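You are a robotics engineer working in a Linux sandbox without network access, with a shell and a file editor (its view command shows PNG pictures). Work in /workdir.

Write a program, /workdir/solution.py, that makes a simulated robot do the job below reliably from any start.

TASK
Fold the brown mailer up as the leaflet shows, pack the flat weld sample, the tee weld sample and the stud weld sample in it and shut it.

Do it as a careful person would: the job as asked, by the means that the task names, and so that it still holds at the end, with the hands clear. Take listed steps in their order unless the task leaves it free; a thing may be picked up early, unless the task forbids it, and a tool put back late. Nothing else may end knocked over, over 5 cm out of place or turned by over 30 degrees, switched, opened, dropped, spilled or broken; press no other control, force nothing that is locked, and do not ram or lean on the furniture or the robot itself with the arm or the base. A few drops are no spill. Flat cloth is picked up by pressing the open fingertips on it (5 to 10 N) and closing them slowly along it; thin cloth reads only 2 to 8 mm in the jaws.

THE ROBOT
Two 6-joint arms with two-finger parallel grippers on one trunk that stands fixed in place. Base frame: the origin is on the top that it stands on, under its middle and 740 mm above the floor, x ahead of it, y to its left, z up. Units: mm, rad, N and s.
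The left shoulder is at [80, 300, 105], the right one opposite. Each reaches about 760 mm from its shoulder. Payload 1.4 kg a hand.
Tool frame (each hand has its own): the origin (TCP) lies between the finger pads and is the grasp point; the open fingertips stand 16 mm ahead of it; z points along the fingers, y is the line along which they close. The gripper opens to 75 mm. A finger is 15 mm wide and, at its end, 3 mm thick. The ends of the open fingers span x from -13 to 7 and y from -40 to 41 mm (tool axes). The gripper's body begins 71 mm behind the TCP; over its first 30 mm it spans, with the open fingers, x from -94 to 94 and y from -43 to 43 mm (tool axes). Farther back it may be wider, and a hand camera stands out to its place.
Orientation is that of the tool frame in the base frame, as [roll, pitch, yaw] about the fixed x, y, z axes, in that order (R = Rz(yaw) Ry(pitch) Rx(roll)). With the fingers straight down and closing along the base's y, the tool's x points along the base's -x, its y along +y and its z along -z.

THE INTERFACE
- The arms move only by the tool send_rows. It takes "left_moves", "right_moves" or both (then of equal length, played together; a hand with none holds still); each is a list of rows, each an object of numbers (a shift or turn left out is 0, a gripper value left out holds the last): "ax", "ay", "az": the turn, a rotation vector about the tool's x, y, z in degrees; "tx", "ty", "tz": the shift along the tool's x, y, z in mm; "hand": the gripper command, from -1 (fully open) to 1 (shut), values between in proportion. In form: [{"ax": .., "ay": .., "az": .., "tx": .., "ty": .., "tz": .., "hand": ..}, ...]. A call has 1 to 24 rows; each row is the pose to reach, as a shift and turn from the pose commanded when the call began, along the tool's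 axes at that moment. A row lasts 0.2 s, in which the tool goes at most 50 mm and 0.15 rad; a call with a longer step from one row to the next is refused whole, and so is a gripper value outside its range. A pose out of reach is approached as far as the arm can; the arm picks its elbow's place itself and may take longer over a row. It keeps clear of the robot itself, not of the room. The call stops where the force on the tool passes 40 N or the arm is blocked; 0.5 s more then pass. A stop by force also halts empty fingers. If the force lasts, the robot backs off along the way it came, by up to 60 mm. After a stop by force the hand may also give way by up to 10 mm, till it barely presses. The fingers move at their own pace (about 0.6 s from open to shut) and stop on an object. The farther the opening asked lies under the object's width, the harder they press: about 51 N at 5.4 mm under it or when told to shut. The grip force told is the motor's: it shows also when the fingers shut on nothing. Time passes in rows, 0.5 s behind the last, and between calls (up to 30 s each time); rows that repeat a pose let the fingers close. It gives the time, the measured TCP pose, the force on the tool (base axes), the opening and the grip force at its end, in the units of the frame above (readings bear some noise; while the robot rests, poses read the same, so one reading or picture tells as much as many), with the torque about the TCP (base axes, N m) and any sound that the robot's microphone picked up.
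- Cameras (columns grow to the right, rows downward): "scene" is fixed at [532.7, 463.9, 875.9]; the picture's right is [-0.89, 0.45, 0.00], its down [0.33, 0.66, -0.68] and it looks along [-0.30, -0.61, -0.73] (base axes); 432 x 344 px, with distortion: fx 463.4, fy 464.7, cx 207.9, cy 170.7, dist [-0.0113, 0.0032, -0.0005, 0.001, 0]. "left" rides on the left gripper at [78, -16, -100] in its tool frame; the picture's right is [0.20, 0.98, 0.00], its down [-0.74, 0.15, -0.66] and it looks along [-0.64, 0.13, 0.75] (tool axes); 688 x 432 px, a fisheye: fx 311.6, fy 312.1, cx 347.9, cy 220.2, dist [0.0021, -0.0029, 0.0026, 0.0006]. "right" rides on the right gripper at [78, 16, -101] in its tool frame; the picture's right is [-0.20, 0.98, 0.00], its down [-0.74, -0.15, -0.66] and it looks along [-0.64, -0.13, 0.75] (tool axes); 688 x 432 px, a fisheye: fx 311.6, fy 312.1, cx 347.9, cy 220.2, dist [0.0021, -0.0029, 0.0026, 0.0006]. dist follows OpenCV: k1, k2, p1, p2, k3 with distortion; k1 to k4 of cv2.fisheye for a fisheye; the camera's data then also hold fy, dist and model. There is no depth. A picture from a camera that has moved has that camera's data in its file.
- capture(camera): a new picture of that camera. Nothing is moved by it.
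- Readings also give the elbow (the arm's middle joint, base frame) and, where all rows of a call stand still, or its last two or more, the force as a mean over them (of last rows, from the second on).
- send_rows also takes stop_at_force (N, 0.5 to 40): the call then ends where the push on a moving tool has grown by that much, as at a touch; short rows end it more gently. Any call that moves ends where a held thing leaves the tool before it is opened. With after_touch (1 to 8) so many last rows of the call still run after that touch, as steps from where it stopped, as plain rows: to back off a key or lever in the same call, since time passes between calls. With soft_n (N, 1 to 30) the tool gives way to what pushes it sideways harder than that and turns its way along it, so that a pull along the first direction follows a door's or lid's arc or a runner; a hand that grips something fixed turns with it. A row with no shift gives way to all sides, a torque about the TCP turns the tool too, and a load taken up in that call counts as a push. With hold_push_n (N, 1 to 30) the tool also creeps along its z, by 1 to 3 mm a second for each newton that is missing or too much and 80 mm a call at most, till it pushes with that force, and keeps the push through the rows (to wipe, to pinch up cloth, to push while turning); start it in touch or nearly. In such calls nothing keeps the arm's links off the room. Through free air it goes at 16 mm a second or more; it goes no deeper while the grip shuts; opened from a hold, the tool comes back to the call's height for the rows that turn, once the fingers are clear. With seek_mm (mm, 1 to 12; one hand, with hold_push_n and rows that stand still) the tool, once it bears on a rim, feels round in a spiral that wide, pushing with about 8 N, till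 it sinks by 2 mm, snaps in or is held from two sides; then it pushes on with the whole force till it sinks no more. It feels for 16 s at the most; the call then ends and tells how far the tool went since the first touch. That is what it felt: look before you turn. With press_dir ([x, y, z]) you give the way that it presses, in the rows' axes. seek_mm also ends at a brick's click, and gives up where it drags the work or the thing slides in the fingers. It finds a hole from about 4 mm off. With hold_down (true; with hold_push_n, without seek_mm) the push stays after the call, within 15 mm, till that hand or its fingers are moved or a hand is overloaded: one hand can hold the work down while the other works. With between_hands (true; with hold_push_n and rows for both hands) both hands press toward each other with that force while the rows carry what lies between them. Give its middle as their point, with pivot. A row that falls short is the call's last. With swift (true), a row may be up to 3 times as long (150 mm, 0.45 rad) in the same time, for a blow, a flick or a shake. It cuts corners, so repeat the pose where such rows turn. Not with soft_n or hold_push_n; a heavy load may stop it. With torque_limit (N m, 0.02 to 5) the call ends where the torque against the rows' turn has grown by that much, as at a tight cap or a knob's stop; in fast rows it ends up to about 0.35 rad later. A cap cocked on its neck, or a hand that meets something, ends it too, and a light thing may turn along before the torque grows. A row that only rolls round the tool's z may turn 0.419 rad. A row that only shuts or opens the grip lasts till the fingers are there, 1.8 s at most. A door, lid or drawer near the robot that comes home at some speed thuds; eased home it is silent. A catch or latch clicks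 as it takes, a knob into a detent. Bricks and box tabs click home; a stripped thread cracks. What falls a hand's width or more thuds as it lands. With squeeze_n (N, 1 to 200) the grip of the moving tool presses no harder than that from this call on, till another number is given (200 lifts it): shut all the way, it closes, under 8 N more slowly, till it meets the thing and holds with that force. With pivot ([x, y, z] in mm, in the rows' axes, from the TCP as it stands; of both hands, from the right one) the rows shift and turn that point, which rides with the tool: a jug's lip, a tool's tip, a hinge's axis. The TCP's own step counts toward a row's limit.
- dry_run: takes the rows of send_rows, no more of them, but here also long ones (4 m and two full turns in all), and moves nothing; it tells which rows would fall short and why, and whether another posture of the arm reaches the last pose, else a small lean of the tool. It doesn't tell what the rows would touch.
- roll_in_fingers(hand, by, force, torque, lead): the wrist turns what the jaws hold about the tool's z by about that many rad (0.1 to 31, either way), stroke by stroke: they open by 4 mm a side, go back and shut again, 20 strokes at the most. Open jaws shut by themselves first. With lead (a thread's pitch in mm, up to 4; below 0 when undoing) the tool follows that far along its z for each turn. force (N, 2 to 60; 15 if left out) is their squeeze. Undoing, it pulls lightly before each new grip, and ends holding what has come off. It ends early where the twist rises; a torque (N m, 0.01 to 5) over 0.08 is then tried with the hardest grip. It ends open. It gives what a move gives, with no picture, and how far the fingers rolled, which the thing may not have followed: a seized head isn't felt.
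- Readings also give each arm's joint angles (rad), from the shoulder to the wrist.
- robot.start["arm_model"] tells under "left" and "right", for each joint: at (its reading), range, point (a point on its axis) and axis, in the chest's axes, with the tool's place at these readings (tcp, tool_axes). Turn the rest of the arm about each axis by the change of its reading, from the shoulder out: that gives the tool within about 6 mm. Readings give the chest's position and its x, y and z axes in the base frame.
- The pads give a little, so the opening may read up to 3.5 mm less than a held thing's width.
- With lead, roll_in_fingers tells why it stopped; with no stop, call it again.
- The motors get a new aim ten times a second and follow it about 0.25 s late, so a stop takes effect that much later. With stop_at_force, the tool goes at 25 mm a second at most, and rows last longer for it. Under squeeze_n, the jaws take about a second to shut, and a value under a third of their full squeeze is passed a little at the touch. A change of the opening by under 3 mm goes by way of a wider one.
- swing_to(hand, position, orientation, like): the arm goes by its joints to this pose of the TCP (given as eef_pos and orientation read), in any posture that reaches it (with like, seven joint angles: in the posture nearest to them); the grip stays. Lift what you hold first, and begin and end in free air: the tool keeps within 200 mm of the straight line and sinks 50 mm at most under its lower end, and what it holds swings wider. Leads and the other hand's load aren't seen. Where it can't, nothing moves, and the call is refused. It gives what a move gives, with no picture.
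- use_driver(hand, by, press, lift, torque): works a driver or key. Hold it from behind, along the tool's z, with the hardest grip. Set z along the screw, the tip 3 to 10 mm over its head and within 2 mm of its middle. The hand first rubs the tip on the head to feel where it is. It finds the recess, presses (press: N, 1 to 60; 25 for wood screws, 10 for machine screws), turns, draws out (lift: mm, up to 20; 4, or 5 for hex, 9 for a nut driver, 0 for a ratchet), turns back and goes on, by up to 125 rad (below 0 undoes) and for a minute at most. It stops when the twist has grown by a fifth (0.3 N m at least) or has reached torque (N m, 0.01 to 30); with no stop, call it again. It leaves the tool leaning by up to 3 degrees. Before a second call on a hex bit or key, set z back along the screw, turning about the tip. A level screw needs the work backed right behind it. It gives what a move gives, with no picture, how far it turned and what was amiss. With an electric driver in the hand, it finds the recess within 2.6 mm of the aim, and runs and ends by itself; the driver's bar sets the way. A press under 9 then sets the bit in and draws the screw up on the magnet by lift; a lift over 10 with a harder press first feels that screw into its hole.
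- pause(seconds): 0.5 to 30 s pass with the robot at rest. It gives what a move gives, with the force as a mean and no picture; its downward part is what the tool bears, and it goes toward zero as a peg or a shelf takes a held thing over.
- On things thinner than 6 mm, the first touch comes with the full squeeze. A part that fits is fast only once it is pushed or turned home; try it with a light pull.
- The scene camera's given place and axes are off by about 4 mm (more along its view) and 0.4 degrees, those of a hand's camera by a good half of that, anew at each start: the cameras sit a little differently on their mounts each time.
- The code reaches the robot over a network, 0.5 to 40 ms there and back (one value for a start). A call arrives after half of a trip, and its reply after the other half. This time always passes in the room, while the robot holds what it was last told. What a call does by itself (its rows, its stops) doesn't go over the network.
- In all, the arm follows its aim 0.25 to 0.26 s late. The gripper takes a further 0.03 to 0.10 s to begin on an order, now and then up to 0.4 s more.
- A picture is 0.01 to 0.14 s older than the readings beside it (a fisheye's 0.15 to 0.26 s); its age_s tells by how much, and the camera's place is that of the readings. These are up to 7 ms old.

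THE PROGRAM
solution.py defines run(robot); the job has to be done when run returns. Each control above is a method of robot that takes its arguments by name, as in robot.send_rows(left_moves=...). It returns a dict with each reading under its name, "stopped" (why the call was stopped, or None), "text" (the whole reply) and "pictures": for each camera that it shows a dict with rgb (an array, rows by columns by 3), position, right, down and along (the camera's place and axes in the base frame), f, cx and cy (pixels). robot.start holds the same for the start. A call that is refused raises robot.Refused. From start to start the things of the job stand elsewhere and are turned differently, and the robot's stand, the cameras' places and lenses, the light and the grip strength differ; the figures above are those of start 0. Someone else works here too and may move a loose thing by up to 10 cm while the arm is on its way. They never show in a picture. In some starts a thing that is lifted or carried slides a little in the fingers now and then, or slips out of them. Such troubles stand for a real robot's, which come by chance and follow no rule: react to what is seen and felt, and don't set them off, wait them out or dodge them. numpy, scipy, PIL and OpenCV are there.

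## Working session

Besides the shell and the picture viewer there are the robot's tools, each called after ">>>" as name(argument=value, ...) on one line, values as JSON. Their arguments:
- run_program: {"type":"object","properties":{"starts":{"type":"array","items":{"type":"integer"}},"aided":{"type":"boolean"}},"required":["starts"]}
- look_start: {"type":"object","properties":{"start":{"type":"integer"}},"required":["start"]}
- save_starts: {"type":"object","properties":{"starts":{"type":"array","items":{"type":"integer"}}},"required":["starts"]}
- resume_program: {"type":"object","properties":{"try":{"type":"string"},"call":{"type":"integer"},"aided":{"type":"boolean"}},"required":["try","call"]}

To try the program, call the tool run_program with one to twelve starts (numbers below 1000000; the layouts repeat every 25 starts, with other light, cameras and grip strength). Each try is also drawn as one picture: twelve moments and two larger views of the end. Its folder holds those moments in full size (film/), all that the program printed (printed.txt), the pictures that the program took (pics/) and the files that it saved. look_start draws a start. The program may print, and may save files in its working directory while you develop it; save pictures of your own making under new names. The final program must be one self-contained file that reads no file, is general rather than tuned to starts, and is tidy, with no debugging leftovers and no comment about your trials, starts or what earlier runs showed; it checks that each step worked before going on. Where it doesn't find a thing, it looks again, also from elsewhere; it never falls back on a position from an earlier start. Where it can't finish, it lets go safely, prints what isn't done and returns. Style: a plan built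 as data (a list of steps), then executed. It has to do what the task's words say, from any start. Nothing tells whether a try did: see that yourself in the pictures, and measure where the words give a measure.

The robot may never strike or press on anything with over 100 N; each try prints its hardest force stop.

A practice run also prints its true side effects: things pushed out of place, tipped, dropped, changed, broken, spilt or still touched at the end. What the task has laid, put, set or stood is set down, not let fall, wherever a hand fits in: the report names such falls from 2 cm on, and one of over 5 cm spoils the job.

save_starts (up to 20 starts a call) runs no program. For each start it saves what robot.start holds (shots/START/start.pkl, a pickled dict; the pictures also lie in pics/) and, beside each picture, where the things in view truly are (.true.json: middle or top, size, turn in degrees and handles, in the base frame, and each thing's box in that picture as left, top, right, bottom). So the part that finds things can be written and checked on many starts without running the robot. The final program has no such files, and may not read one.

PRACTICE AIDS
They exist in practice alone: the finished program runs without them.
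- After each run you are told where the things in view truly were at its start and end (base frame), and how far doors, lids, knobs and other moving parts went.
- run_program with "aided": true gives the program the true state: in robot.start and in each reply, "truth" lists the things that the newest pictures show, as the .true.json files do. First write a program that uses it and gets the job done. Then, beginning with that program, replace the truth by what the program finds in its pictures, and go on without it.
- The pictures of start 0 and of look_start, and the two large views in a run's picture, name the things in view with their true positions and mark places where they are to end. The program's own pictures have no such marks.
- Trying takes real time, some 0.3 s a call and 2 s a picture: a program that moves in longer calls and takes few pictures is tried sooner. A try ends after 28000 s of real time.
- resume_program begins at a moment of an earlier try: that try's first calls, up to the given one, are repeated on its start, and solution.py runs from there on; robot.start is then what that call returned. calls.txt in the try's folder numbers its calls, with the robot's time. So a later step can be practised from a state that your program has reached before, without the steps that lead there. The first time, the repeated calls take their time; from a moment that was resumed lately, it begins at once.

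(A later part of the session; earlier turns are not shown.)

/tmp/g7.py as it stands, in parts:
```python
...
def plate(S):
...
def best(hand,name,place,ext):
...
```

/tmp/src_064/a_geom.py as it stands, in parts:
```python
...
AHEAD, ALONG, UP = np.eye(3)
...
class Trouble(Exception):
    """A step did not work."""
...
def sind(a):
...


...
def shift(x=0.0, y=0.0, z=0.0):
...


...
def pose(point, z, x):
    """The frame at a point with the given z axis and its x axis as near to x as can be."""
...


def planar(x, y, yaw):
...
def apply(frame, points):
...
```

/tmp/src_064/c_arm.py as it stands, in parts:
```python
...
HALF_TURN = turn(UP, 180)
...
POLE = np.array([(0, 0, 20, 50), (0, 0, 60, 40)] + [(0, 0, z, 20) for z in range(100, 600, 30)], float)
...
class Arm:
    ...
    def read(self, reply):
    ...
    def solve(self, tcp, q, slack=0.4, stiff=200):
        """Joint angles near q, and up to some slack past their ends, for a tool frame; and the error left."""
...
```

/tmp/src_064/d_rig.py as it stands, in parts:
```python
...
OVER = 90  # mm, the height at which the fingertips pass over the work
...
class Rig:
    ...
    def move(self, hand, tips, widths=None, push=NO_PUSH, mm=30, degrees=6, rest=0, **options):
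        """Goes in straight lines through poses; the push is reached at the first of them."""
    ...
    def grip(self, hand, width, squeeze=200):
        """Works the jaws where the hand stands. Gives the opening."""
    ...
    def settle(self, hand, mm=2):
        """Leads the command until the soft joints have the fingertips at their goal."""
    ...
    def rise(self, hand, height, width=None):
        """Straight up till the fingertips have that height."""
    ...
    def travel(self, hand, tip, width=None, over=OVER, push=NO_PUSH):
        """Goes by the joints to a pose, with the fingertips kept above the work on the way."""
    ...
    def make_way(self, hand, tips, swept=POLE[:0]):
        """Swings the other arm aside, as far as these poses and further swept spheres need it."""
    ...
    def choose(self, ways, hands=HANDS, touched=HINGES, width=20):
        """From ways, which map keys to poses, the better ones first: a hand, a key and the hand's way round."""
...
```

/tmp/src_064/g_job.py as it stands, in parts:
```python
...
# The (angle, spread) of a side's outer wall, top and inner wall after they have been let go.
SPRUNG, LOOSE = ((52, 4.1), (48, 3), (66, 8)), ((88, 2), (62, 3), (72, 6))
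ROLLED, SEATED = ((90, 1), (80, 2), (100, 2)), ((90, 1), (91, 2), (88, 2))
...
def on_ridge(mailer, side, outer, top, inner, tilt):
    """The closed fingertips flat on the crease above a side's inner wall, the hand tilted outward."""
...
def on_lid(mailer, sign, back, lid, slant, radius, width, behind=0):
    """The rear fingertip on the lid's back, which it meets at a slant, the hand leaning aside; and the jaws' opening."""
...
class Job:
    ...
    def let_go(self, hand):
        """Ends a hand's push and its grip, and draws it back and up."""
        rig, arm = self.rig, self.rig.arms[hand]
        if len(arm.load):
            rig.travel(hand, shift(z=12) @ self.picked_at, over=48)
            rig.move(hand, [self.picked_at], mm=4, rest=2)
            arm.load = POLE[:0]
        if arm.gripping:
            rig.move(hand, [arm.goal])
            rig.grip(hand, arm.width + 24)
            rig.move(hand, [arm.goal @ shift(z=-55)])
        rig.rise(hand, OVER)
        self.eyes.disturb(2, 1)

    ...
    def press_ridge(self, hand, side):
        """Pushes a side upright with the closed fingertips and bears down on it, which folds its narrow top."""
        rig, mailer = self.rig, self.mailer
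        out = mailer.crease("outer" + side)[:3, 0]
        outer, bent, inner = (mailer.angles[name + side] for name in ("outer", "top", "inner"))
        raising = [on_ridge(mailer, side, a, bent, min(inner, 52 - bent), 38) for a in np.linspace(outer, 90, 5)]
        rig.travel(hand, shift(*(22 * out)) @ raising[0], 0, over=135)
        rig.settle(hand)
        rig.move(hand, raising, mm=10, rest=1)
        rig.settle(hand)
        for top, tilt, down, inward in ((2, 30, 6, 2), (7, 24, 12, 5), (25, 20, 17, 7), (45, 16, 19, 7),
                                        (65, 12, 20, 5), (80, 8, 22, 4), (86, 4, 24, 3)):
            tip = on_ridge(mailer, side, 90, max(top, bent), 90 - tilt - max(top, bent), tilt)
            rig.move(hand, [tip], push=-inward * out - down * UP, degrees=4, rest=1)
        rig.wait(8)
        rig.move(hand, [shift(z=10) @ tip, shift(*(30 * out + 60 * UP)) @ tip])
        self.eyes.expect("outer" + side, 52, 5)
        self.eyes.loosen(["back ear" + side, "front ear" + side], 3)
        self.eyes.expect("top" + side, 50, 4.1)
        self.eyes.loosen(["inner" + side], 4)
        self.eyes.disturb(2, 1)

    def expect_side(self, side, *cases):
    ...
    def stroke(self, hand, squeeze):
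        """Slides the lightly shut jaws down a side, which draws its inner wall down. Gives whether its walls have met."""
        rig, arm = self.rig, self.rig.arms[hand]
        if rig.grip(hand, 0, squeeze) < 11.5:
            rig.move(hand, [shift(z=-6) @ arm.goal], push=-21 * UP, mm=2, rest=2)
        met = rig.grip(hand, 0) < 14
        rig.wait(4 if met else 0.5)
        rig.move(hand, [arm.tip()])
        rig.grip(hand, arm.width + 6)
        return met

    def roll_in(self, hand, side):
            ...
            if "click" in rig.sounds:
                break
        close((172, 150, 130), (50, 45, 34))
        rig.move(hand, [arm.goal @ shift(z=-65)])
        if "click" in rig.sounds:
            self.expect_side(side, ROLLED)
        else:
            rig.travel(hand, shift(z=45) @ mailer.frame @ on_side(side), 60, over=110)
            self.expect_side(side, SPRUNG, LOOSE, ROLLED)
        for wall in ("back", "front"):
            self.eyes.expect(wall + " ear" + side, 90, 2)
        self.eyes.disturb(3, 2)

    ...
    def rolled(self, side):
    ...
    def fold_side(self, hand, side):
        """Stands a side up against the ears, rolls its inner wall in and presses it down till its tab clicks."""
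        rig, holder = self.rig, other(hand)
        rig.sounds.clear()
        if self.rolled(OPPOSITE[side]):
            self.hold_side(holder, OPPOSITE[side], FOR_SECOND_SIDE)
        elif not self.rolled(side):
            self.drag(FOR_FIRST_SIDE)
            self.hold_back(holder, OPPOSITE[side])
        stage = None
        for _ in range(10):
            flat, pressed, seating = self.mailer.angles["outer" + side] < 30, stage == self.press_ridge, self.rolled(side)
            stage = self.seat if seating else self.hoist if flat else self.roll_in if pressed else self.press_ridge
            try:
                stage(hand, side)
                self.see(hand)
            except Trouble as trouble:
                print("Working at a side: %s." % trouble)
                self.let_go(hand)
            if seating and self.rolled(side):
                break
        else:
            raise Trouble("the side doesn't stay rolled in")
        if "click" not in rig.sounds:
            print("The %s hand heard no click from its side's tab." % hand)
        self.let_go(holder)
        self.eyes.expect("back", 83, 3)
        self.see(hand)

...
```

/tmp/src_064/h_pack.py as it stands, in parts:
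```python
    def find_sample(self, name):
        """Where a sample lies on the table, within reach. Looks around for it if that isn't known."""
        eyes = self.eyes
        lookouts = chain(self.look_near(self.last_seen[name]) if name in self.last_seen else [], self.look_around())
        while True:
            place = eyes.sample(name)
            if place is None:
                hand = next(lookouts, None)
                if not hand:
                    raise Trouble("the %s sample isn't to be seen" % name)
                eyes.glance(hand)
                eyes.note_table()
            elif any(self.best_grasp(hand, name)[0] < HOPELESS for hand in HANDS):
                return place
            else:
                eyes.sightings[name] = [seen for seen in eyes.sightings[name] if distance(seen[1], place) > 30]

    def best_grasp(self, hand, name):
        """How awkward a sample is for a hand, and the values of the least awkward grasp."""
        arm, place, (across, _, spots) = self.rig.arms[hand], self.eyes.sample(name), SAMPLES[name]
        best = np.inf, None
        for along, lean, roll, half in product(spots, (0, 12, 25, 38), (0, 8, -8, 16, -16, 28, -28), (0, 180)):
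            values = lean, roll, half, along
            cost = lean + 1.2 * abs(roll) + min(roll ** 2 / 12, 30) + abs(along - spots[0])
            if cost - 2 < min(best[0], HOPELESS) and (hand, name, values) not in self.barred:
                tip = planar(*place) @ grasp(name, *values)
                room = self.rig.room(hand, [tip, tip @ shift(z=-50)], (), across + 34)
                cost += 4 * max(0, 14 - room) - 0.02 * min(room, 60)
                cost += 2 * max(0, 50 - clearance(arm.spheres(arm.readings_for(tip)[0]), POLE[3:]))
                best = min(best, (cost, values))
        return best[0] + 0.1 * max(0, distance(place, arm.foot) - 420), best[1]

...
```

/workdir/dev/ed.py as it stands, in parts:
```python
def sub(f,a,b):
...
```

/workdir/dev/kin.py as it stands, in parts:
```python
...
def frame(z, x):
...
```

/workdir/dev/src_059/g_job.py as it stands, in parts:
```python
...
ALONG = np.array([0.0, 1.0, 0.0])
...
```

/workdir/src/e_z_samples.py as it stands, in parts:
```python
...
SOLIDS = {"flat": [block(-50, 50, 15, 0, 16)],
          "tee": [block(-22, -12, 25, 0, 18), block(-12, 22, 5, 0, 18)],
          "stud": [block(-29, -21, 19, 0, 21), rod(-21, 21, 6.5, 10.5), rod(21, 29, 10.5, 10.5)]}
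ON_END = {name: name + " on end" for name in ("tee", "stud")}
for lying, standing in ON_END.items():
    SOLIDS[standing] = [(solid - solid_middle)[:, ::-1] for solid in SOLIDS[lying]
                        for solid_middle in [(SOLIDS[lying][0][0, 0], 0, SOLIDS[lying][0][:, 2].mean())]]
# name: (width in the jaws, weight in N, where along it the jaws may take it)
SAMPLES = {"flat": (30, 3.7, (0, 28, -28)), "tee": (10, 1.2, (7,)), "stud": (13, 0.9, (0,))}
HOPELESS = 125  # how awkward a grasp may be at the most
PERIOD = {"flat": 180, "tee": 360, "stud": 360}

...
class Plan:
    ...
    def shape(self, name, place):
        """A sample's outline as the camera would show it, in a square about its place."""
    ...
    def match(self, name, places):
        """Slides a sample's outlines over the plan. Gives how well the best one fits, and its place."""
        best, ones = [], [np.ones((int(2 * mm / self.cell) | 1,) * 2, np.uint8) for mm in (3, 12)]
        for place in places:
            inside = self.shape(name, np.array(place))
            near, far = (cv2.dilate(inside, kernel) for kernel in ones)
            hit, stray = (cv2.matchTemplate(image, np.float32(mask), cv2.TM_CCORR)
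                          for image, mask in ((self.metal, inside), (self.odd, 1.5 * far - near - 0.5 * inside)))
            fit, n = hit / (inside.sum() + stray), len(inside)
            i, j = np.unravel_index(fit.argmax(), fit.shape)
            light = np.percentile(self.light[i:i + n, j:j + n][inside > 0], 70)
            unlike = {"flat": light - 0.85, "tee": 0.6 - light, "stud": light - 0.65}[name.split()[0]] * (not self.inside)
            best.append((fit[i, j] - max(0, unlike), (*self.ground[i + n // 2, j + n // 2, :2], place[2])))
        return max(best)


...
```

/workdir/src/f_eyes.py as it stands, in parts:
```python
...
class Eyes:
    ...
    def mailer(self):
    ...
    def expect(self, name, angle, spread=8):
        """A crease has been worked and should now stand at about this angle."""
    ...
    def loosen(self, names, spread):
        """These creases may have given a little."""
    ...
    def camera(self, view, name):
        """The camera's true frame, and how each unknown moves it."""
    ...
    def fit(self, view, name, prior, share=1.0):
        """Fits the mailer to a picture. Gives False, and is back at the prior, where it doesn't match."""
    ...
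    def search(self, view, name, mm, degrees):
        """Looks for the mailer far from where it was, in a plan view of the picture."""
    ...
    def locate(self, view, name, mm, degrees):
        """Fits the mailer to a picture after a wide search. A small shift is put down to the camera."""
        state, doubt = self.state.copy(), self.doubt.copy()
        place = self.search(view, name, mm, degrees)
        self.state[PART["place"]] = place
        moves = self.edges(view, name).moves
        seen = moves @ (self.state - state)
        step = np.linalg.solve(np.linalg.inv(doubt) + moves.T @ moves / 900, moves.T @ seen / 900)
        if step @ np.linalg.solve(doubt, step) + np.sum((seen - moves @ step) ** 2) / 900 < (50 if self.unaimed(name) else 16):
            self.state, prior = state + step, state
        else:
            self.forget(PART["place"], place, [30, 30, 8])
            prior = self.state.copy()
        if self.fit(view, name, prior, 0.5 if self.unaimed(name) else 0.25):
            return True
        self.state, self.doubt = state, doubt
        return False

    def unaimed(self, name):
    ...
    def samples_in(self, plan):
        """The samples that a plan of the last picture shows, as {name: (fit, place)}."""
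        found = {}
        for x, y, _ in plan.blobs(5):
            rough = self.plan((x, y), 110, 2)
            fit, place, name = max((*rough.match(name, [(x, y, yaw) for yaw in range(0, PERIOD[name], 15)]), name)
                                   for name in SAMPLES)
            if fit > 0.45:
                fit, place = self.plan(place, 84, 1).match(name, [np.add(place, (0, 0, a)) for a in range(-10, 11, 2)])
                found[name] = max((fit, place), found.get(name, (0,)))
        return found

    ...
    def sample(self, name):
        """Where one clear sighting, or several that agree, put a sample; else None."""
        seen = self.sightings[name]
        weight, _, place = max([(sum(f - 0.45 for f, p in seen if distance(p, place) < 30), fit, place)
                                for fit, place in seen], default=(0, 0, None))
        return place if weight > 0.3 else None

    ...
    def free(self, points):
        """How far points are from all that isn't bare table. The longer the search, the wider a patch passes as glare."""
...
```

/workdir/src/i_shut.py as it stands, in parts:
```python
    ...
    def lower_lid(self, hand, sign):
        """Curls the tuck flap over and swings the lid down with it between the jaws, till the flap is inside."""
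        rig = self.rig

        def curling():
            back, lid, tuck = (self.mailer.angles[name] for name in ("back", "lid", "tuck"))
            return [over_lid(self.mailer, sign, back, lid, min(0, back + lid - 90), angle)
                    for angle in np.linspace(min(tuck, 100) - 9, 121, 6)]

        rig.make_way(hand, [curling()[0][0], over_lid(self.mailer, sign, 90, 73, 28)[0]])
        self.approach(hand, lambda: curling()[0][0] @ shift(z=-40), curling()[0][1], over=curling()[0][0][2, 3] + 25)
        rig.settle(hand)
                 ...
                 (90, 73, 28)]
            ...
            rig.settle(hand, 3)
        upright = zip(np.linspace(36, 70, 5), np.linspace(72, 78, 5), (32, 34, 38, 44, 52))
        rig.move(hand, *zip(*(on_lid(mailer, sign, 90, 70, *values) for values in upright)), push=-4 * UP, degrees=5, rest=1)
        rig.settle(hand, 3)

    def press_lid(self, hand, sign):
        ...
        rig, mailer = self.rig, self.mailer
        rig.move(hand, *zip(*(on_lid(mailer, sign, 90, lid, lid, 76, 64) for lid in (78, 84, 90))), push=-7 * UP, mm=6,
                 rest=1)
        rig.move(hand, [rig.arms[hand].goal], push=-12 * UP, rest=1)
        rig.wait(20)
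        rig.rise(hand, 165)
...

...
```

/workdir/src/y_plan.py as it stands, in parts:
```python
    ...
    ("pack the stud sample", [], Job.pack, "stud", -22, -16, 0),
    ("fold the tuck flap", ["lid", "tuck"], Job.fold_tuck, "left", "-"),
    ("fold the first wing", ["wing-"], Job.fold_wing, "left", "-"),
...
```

```bash
cd /workdir; python3 - <<'E'
exec(open('dev/ed.py').read())
# press from above
sub('g_job.py','''        raising = [on_ridge(mailer, side, a, bent, min(inner, 52 - bent), 38) for a in np.linspace(outer, 90, 5)]''',
'''        raising = [shift(z=4.5 * sind(a)) @ on_ridge(mailer, side, a, bent, min(inner, 52 - bent), 38)
                   for a in np.linspace(outer, 90, 5)]''')
sub('g_job.py','''        for top, tilt, down, inward in ((2, 30, 6, 2), (7, 24, 12, 5), (25, 20, 17, 7), (45, 16, 19, 7),
                                        (65, 12, 20, 5), (80, 8, 22, 4), (86, 4, 24, 3)):
            tip = on_ridge(mailer, side, 90, max(top, bent), 90 - tilt - max(top, bent), tilt)
''','''        for above, top, tilt, down, inward in ((4.5, 2, 30, 2, 2), (0, 2, 28, 6, 2), (0, 7, 24, 12, 5), (0, 25, 20, 17, 7),
                                               (0, 45, 16, 19, 7), (0, 65, 12, 20, 5), (0, 80, 8, 22, 4), (0, 86, 4, 24, 3)):
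            tip = shift(z=above) @ on_ridge(mailer, side, 90, max(top, bent), 90 - tilt - max(top, bent), tilt)
''')
sub('g_job.py','''        self.eyes.expect("outer" + side, 52, 5)
        self.eyes.loosen(["back ear" + side, "front ear" + side], 3)
        self.eyes.expect("top" + side, 50, 4.1)
        self.eyes.loosen(["inner" + side], 4)
''','''        self.expect_side(side, ((52, 5), (50, 4.1), (inner + 3, 5)), UNPRESSED)
        self.eyes.loosen(["back ear" + side, "front ear" + side], 3)
''')
sub('g_job.py','''SPRUNG, LOOSE = ((52, 4.1), (48, 3), (66, 8)), ((88, 2), (62, 3), (72, 6))''',
'''UNPRESSED, SPRUNG, LOOSE = ((52, 8), (4, 3), (30, 4.1)), ((52, 4.1), (48, 3), (66, 8)), ((88, 2), (62, 3), (72, 6))''')
sub('g_job.py','''        met = rig.grip(hand, 0) < 14
''','''        met = 6 < rig.grip(hand, 0) < 14
''')
sub('g_job.py','''            self.expect_side(side, SPRUNG, LOOSE, ROLLED)''','''            self.expect_side(side, SPRUNG, LOOSE, ROLLED if met else UNPRESSED)''')
sub('g_job.py','''            flat, pressed, seating = self.mailer.angles["outer" + side] < 30, stage == self.press_ridge, self.rolled(side)
''','''            flat, seating = self.mailer.angles["outer" + side] < 30, self.rolled(side)
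            pressed = stage == self.press_ridge and self.mailer.angles["top" + side] > 30
''')
# far relocation needs good support
sub('f_eyes.py','''        if self.fit(view, name, prior, 0.5 if self.unaimed(name) else 0.25):
''','''        if self.fit(view, name, prior, 0.5 if self.unaimed(name) else 0.25) and (near or self.support > 30):
''')
sub('f_eyes.py','''        if step @ np.linalg.solve(doubt, step) + np.sum((seen - moves @ step) ** 2) / 900 < (50 if self.unaimed(name) else 16):
''','''        strain = step @ np.linalg.solve(doubt, step) + np.sum((seen - moves @ step) ** 2) / 900
        near = strain < (50 if self.unaimed(name) else 16)
        if near:
''')
sub('f_eyes.py','''A small shift is put down to the camera."""''','''A small shift is put down to the camera, a large one has to fit well."""''')
sub('f_eyes.py','''"""Fits the mailer to a picture after a wide search. A small''','''"""Fits the mailer after a wide search. A small''')
sub('y_plan.py','''["lid", "tuck"], Job.fold_tuck''','''["lid", "tuck", "wing-"], Job.fold_tuck''')
# lid
sub('i_shut.py','''        upright = zip(np.linspace(36, 70, 5), np.linspace(72, 78, 5), (32, 34, 38, 44, 52))
        rig.move(hand, *zip(*(on_lid(mailer, sign, 90, 70, *values) for values in upright)), push=-4 * UP, degrees=5, rest=1)
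''','''        rig.arms[hand].trim = np.zeros(6)
        upright = zip((71, 72, 74, 76, 76), np.linspace(36, 76, 5), np.linspace(72, 78, 5), (32, 34, 38, 44, 52))
        rig.move(hand, *zip(*(on_lid(mailer, sign, 90, *values) for values in upright)), push=-4 * UP, degrees=4, rest=1)
''')
sub('i_shut.py','''        rig.move(hand, *zip(*(on_lid(mailer, sign, 90, lid, lid, 76, 64) for lid in (78, 84, 90))), push=-7 * UP, mm=6,
                 rest=1)
        rig.move(hand, [rig.arms[hand].goal], push=-12 * UP, rest=1)
''','''        forward = -2.5 * mailer.frame[:3, 1]
        rig.move(hand, *zip(*(on_lid(mailer, sign, 90, lid, lid, 76, 64) for lid in (78, 84, 90))), push=forward - 7 * UP,
                 mm=6, rest=1)
        rig.move(hand, [rig.arms[hand].goal], push=forward - 12 * UP, rest=1)
''')
# samples on end
sub('e_z_samples.py','''ON_END = {name: name + " on end" for name in ("tee", "stud")}
for lying, standing in ON_END.items():
    SOLIDS[standing] = [(solid - solid_middle)[:, ::-1] for solid in SOLIDS[lying]
                        for solid_middle in [(SOLIDS[lying][0][0, 0], 0, SOLIDS[lying][0][:, 2].mean())]]
''','''# A sample that slips out of the fingers may land on its plate.
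ON_END = {"tee": "tee on end", "stud": "stud on end"}
for lying, sole in (("tee", (-22, 0, 9)), ("stud", (-29, 0, 10.5))):
    SOLIDS[ON_END[lying]] = [(solid - sole)[:, ::-1] for solid in SOLIDS[lying]]
''')
sub('e_z_samples.py','''PERIOD = {"flat": 180, "tee": 360, "stud": 360}''','''PERIOD = {name: 360 if name in ON_END else 180 for name in SOLIDS}''')
sub('e_z_samples.py','''            best.append((fit[i, j] - max(0, unlike),''','''            best.append((fit[i, j] - max(0, unlike) - 0.04 * (name not in SAMPLES),
                        ''')
sub('f_eyes.py','''                                   for name in SAMPLES)
            if fit > 0.45:''','''                                   for name in self.sightings)
            if fit > 0.45:''')
sub('f_eyes.py','''        seen = self.sightings[name]
''','''        seen = self.sightings.get(name, [])
''')
sub('h_pack.py','''            place = eyes.sample(name)
            if place is None:
                hand = next(lookouts, None)''','''            place = eyes.sample(name)
            if eyes.sample(ON_END.get(name)) is not None:
                self.tip_over(name)
            elif place is None:
                hand = next(lookouts, None)''')
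sub('h_pack.py','''    def best_grasp(self, hand, name):''','''    def tip_over(self, name):
        """Lays a sample that stands on end down again, with a push of the closed fingertips against its upper part."""
        rig, eyes = self.rig, self.eyes
        place = self.last_seen[name] = eyes.sample(ON_END[name])
        frames = sorted((planar(*place), planar(*place) @ HALF_TURN), key=lambda frame: -eyes.free(apply(frame, 60 * AHEAD)))
        ways = dict(enumerate([frame @ pose((x, 0, 32), -UP, ALONG) for x in (-38, 22)] for frame in frames))
        eyes.sightings[name], eyes.sightings[ON_END[name]] = [], []
        hand, way, flip = rig.choose(ways, touched=())
        first, last = (tip @ flip for tip in ways[way])
        rig.make_way(hand, [first, last])
        rig.travel(hand, first, 0)
        rig.settle(hand)
        rig.move(hand, [last], mm=6, rest=1)
        rig.rise(hand, OVER)

    def best_grasp(self, hand, name):''')
sub('h_pack.py','''            arm.load = POLE[:0]
            raise Trouble("the %s sample isn't in the %s hand" % (name, hand))''','''            arm.load = POLE[:0]
            self.eyes.sightings.update({shape: [] for shape in SOLIDS if shape.startswith(name)})
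            raise Trouble("the %s sample isn't in the %s hand" % (name, hand))''')
E
grep -n "best.append((fit" -A2 src/e_z_samples.py; grep -n "sightings\|SAMPLES" dev/devtail.py dev/fake2* | head; sed -n '/def set_aside/,/def clear_away/p' src/h_pack.py | head -5
```

```text
102:            best.append((fit[i, j] - max(0, unlike) - 0.04 * (name not in SAMPLES),
103-                         (*self.ground[i + n // 2, j + n // 2, :2], place[2])))
104-        return max(best)
dev/fake2:45:def pick(s,hand,name): MINW[0]=SAMPLES[name][0]-1; return _pick(s,hand,name)
dev/fake2:53:    for k in SAMPLES:
dev/fake2:60:    for k,v in places(s).items(): s.sightings[k]=[v]
    def set_aside(self, name):
        """Moves a sample to a place where it is out of the way and easy to take."""
        rig, eyes, lookouts = self.rig, self.eyes, self.look_around()
        grasps = sorted((*self.best_grasp(hand, name), hand) for hand in HANDS)
        while True:
```

```bash
cd /workdir; wc -l src/*.py; cat /tmp/e1.py; cat dev/mk2; diff -r /tmp/src_064 src | head -400
```

```text
    98 src/a_geom.py
    92 src/b_box.py
   153 src/c_arm.py
   226 src/d_rig.py
    71 src/e_view.py
   110 src/e_z_samples.py
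   482 src/f_eyes.py
   602 src/g_job.py
   206 src/h_pack.py
   121 src/i_shut.py
    56 src/y_plan.py
  2217 total
def run(robot):
    job=begin(robot)
    if not plan(job):
        with suppress(Exception): job.stand_clear()
#!/bin/bash
# mk2 [cheat] < experiment : solution.py = src + dev tail + experiment
cd /workdir; cat src/[a-y]_*.py dev/devtail.py $([ -n "$1" ] && echo dev/cheat.py) - > solution.py; python3 -m py_compile solution.py
diff -r /tmp/src_064/e_z_samples.py src/e_z_samples.py
15a16,19
> # A sample that slips out of the fingers may land on its plate.
> ON_END = {"tee": "tee on end", "stud": "stud on end"}
> for lying, sole in (("tee", (-22, 0, 9)), ("stud", (-29, 0, 10.5))):
>     SOLIDS[ON_END[lying]] = [(solid - sole)[:, ::-1] for solid in SOLIDS[lying]]
19c23
< PERIOD = {"flat": 180, "tee": 360, "stud": 360}
---
> PERIOD = {name: 360 if name in ON_END else 180 for name in SOLIDS}
97,98c101,103
<             unlike = {"flat": light - 0.85, "tee": 0.6 - light, "stud": light - 0.65}[name] * (not self.inside)
<             best.append((fit[i, j] - max(0, unlike), (*self.ground[i + n // 2, j + n // 2, :2], place[2])))
---
>             unlike = {"flat": light - 0.85, "tee": 0.6 - light, "stud": light - 0.65}[name.split()[0]] * (not self.inside)
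>             best.append((fit[i, j] - max(0, unlike) - 0.04 * (name not in SAMPLES),
>                          (*self.ground[i + n // 2, j + n // 2, :2], place[2])))
diff -r /tmp/src_064/f_eyes.py src/f_eyes.py
92c92
<         self.support, self.cases, self.warm = 0, [], {}
---
>         self.support, self.noted, self.cases, self.warm = 0, 0, [], {}
344c344
<         """Fits the mailer to a picture after a wide search. A small shift is put down to the camera."""
---
>         """Fits the mailer after a wide search. A small shift is put down to the camera, a large one has to fit well."""
351c351,353
<         if step @ np.linalg.solve(doubt, step) + np.sum((seen - moves @ step) ** 2) / 900 < (50 if self.unaimed(name) else 16):
---
>         strain = step @ np.linalg.solve(doubt, step) + np.sum((seen - moves @ step) ** 2) / 900
>         near = strain < (50 if self.unaimed(name) else 16)
>         if near:
356c358
<         if self.fit(view, name, prior, 0.5 if self.unaimed(name) else 0.25):
---
>         if self.fit(view, name, prior, 0.5 if self.unaimed(name) else 0.25) and (near or self.support > 30):
441c443
<                                    for name in SAMPLES)
---
>                                    for name in self.sightings)
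450a453
>         self.noted += 1
456c459
<         seen = self.sightings[name]
---
>         seen = self.sightings.get(name, [])
475c478
<         """How far points of the table are from anything that wasn't seen to be bare table."""
---
>         """How far points are from all that isn't bare table. The longer the search, the wider a patch passes as glare."""
477c480,482
<         return 5 * cv2.distanceTransform(np.uint8(self.table > 0), cv2.DIST_L2, 3)[i, j]
---
>         glare = np.ones((np.clip(self.noted - 3, 5, 17) | 1,) * 2, np.uint8)
>         bare = cv2.morphologyEx(np.uint8(self.table > 0), cv2.MORPH_CLOSE, glare)
>         return 5 * cv2.distanceTransform(bare, cv2.DIST_L2, 3)[i, j]
diff -r /tmp/src_064/g_job.py src/g_job.py
8c8
< SPRUNG, LOOSE = ((52, 4.1), (48, 3), (66, 8)), ((88, 2), (62, 3), (72, 6))
---
> UNPRESSED, SPRUNG, LOOSE = ((52, 8), (4, 3), (30, 4.1)), ((52, 4.1), (48, 3), (66, 8)), ((88, 2), (62, 3), (72, 6))
475c475,476
<         raising = [on_ridge(mailer, side, a, bent, min(inner, 52 - bent), 38) for a in np.linspace(outer, 90, 5)]
---
>         raising = [shift(z=4.5 * sind(a)) @ on_ridge(mailer, side, a, bent, min(inner, 52 - bent), 38)
>                    for a in np.linspace(outer, 90, 5)]
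480,482c481,483
<         for top, tilt, down, inward in ((2, 30, 6, 2), (7, 24, 12, 5), (25, 20, 17, 7), (45, 16, 19, 7),
<                                         (65, 12, 20, 5), (80, 8, 22, 4), (86, 4, 24, 3)):
<             tip = on_ridge(mailer, side, 90, max(top, bent), 90 - tilt - max(top, bent), tilt)
---
>         for above, top, tilt, down, inward in ((4.5, 2, 30, 2, 2), (0, 2, 28, 6, 2), (0, 7, 24, 12, 5), (0, 25, 20, 17, 7),
>                                                (0, 45, 16, 19, 7), (0, 65, 12, 20, 5), (0, 80, 8, 22, 4), (0, 86, 4, 24, 3)):
>             tip = shift(z=above) @ on_ridge(mailer, side, 90, max(top, bent), 90 - tilt - max(top, bent), tilt)
486c487
<         self.eyes.expect("outer" + side, 52, 5)
---
>         self.expect_side(side, ((52, 5), (50, 4.1), (inner + 3, 5)), UNPRESSED)
488,489d488
<         self.eyes.expect("top" + side, 50, 4.1)
<         self.eyes.loosen(["inner" + side], 4)
500c499
<         met = rig.grip(hand, 0) < 14
---
>         met = 6 < rig.grip(hand, 0) < 14
537c536
<             self.expect_side(side, SPRUNG, LOOSE, ROLLED)
---
>             self.expect_side(side, SPRUNG, LOOSE, ROLLED if met else UNPRESSED)
581c580,581
<             flat, pressed, seating = self.mailer.angles["outer" + side] < 30, stage == self.press_ridge, self.rolled(side)
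---
>             flat, seating = self.mailer.angles["outer" + side] < 30, self.rolled(side)
>             pressed = stage == self.press_ridge and self.mailer.angles["top" + side] > 30
diff -r /tmp/src_064/h_pack.py src/h_pack.py
8c8,10
<             if place is None:
---
>             if eyes.sample(ON_END.get(name)) is not None:
>                 self.tip_over(name)
>             elif place is None:
18a21,35
>     def tip_over(self, name):
>         """Lays a sample that stands on end down again, with a push of the closed fingertips against its upper part."""
>         rig, eyes = self.rig, self.eyes
>         place = self.last_seen[name] = eyes.sample(ON_END[name])
>         frames = sorted((planar(*place), planar(*place) @ HALF_TURN), key=lambda frame: -eyes.free(apply(frame, 60 * AHEAD)))
>         ways = dict(enumerate([frame @ pose((x, 0, 32), -UP, ALONG) for x in (-38, 22)] for frame in frames))
>         eyes.sightings[name], eyes.sightings[ON_END[name]] = [], []
>         hand, way, flip = rig.choose(ways, touched=())
>         first, last = (tip @ flip for tip in ways[way])
>         rig.make_way(hand, [first, last])
>         rig.travel(hand, first, 0)
>         rig.settle(hand)
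>         rig.move(hand, [last], mm=6, rest=1)
>         rig.rise(hand, OVER)
> 
77a95
>             self.eyes.sightings.update({shape: [] for shape in SOLIDS if shape.startswith(name)})
diff -r /tmp/src_064/i_shut.py src/i_shut.py
89,90c89,91
<         upright = zip(np.linspace(36, 70, 5), np.linspace(72, 78, 5), (32, 34, 38, 44, 52))
<         rig.move(hand, *zip(*(on_lid(mailer, sign, 90, 70, *values) for values in upright)), push=-4 * UP, degrees=5, rest=1)
---
>         rig.arms[hand].trim = np.zeros(6)
>         upright = zip((71, 72, 74, 76, 76), np.linspace(36, 76, 5), np.linspace(72, 78, 5), (32, 34, 38, 44, 52))
>         rig.move(hand, *zip(*(on_lid(mailer, sign, 90, *values) for values in upright)), push=-4 * UP, degrees=4, rest=1)
96,98c97,100
<         rig.move(hand, *zip(*(on_lid(mailer, sign, 90, lid, lid, 76, 64) for lid in (78, 84, 90))), push=-7 * UP, mm=6,
<                  rest=1)
<         rig.move(hand, [rig.arms[hand].goal], push=-12 * UP, rest=1)
---
>         forward = -2.5 * mailer.frame[:3, 1]
>         rig.move(hand, *zip(*(on_lid(mailer, sign, 90, lid, lid, 76, 64) for lid in (78, 84, 90))), push=forward - 7 * UP,
>                  mm=6, rest=1)
>         rig.move(hand, [rig.arms[hand].goal], push=forward - 12 * UP, rest=1)
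diff -r /tmp/src_064/y_plan.py src/y_plan.py
26c26
<     ("fold the tuck flap", ["lid", "tuck"], Job.fold_tuck, "left", "-"),
---
>     ("fold the tuck flap", ["lid", "tuck", "wing-"], Job.fold_tuck, "left", "-"),
```

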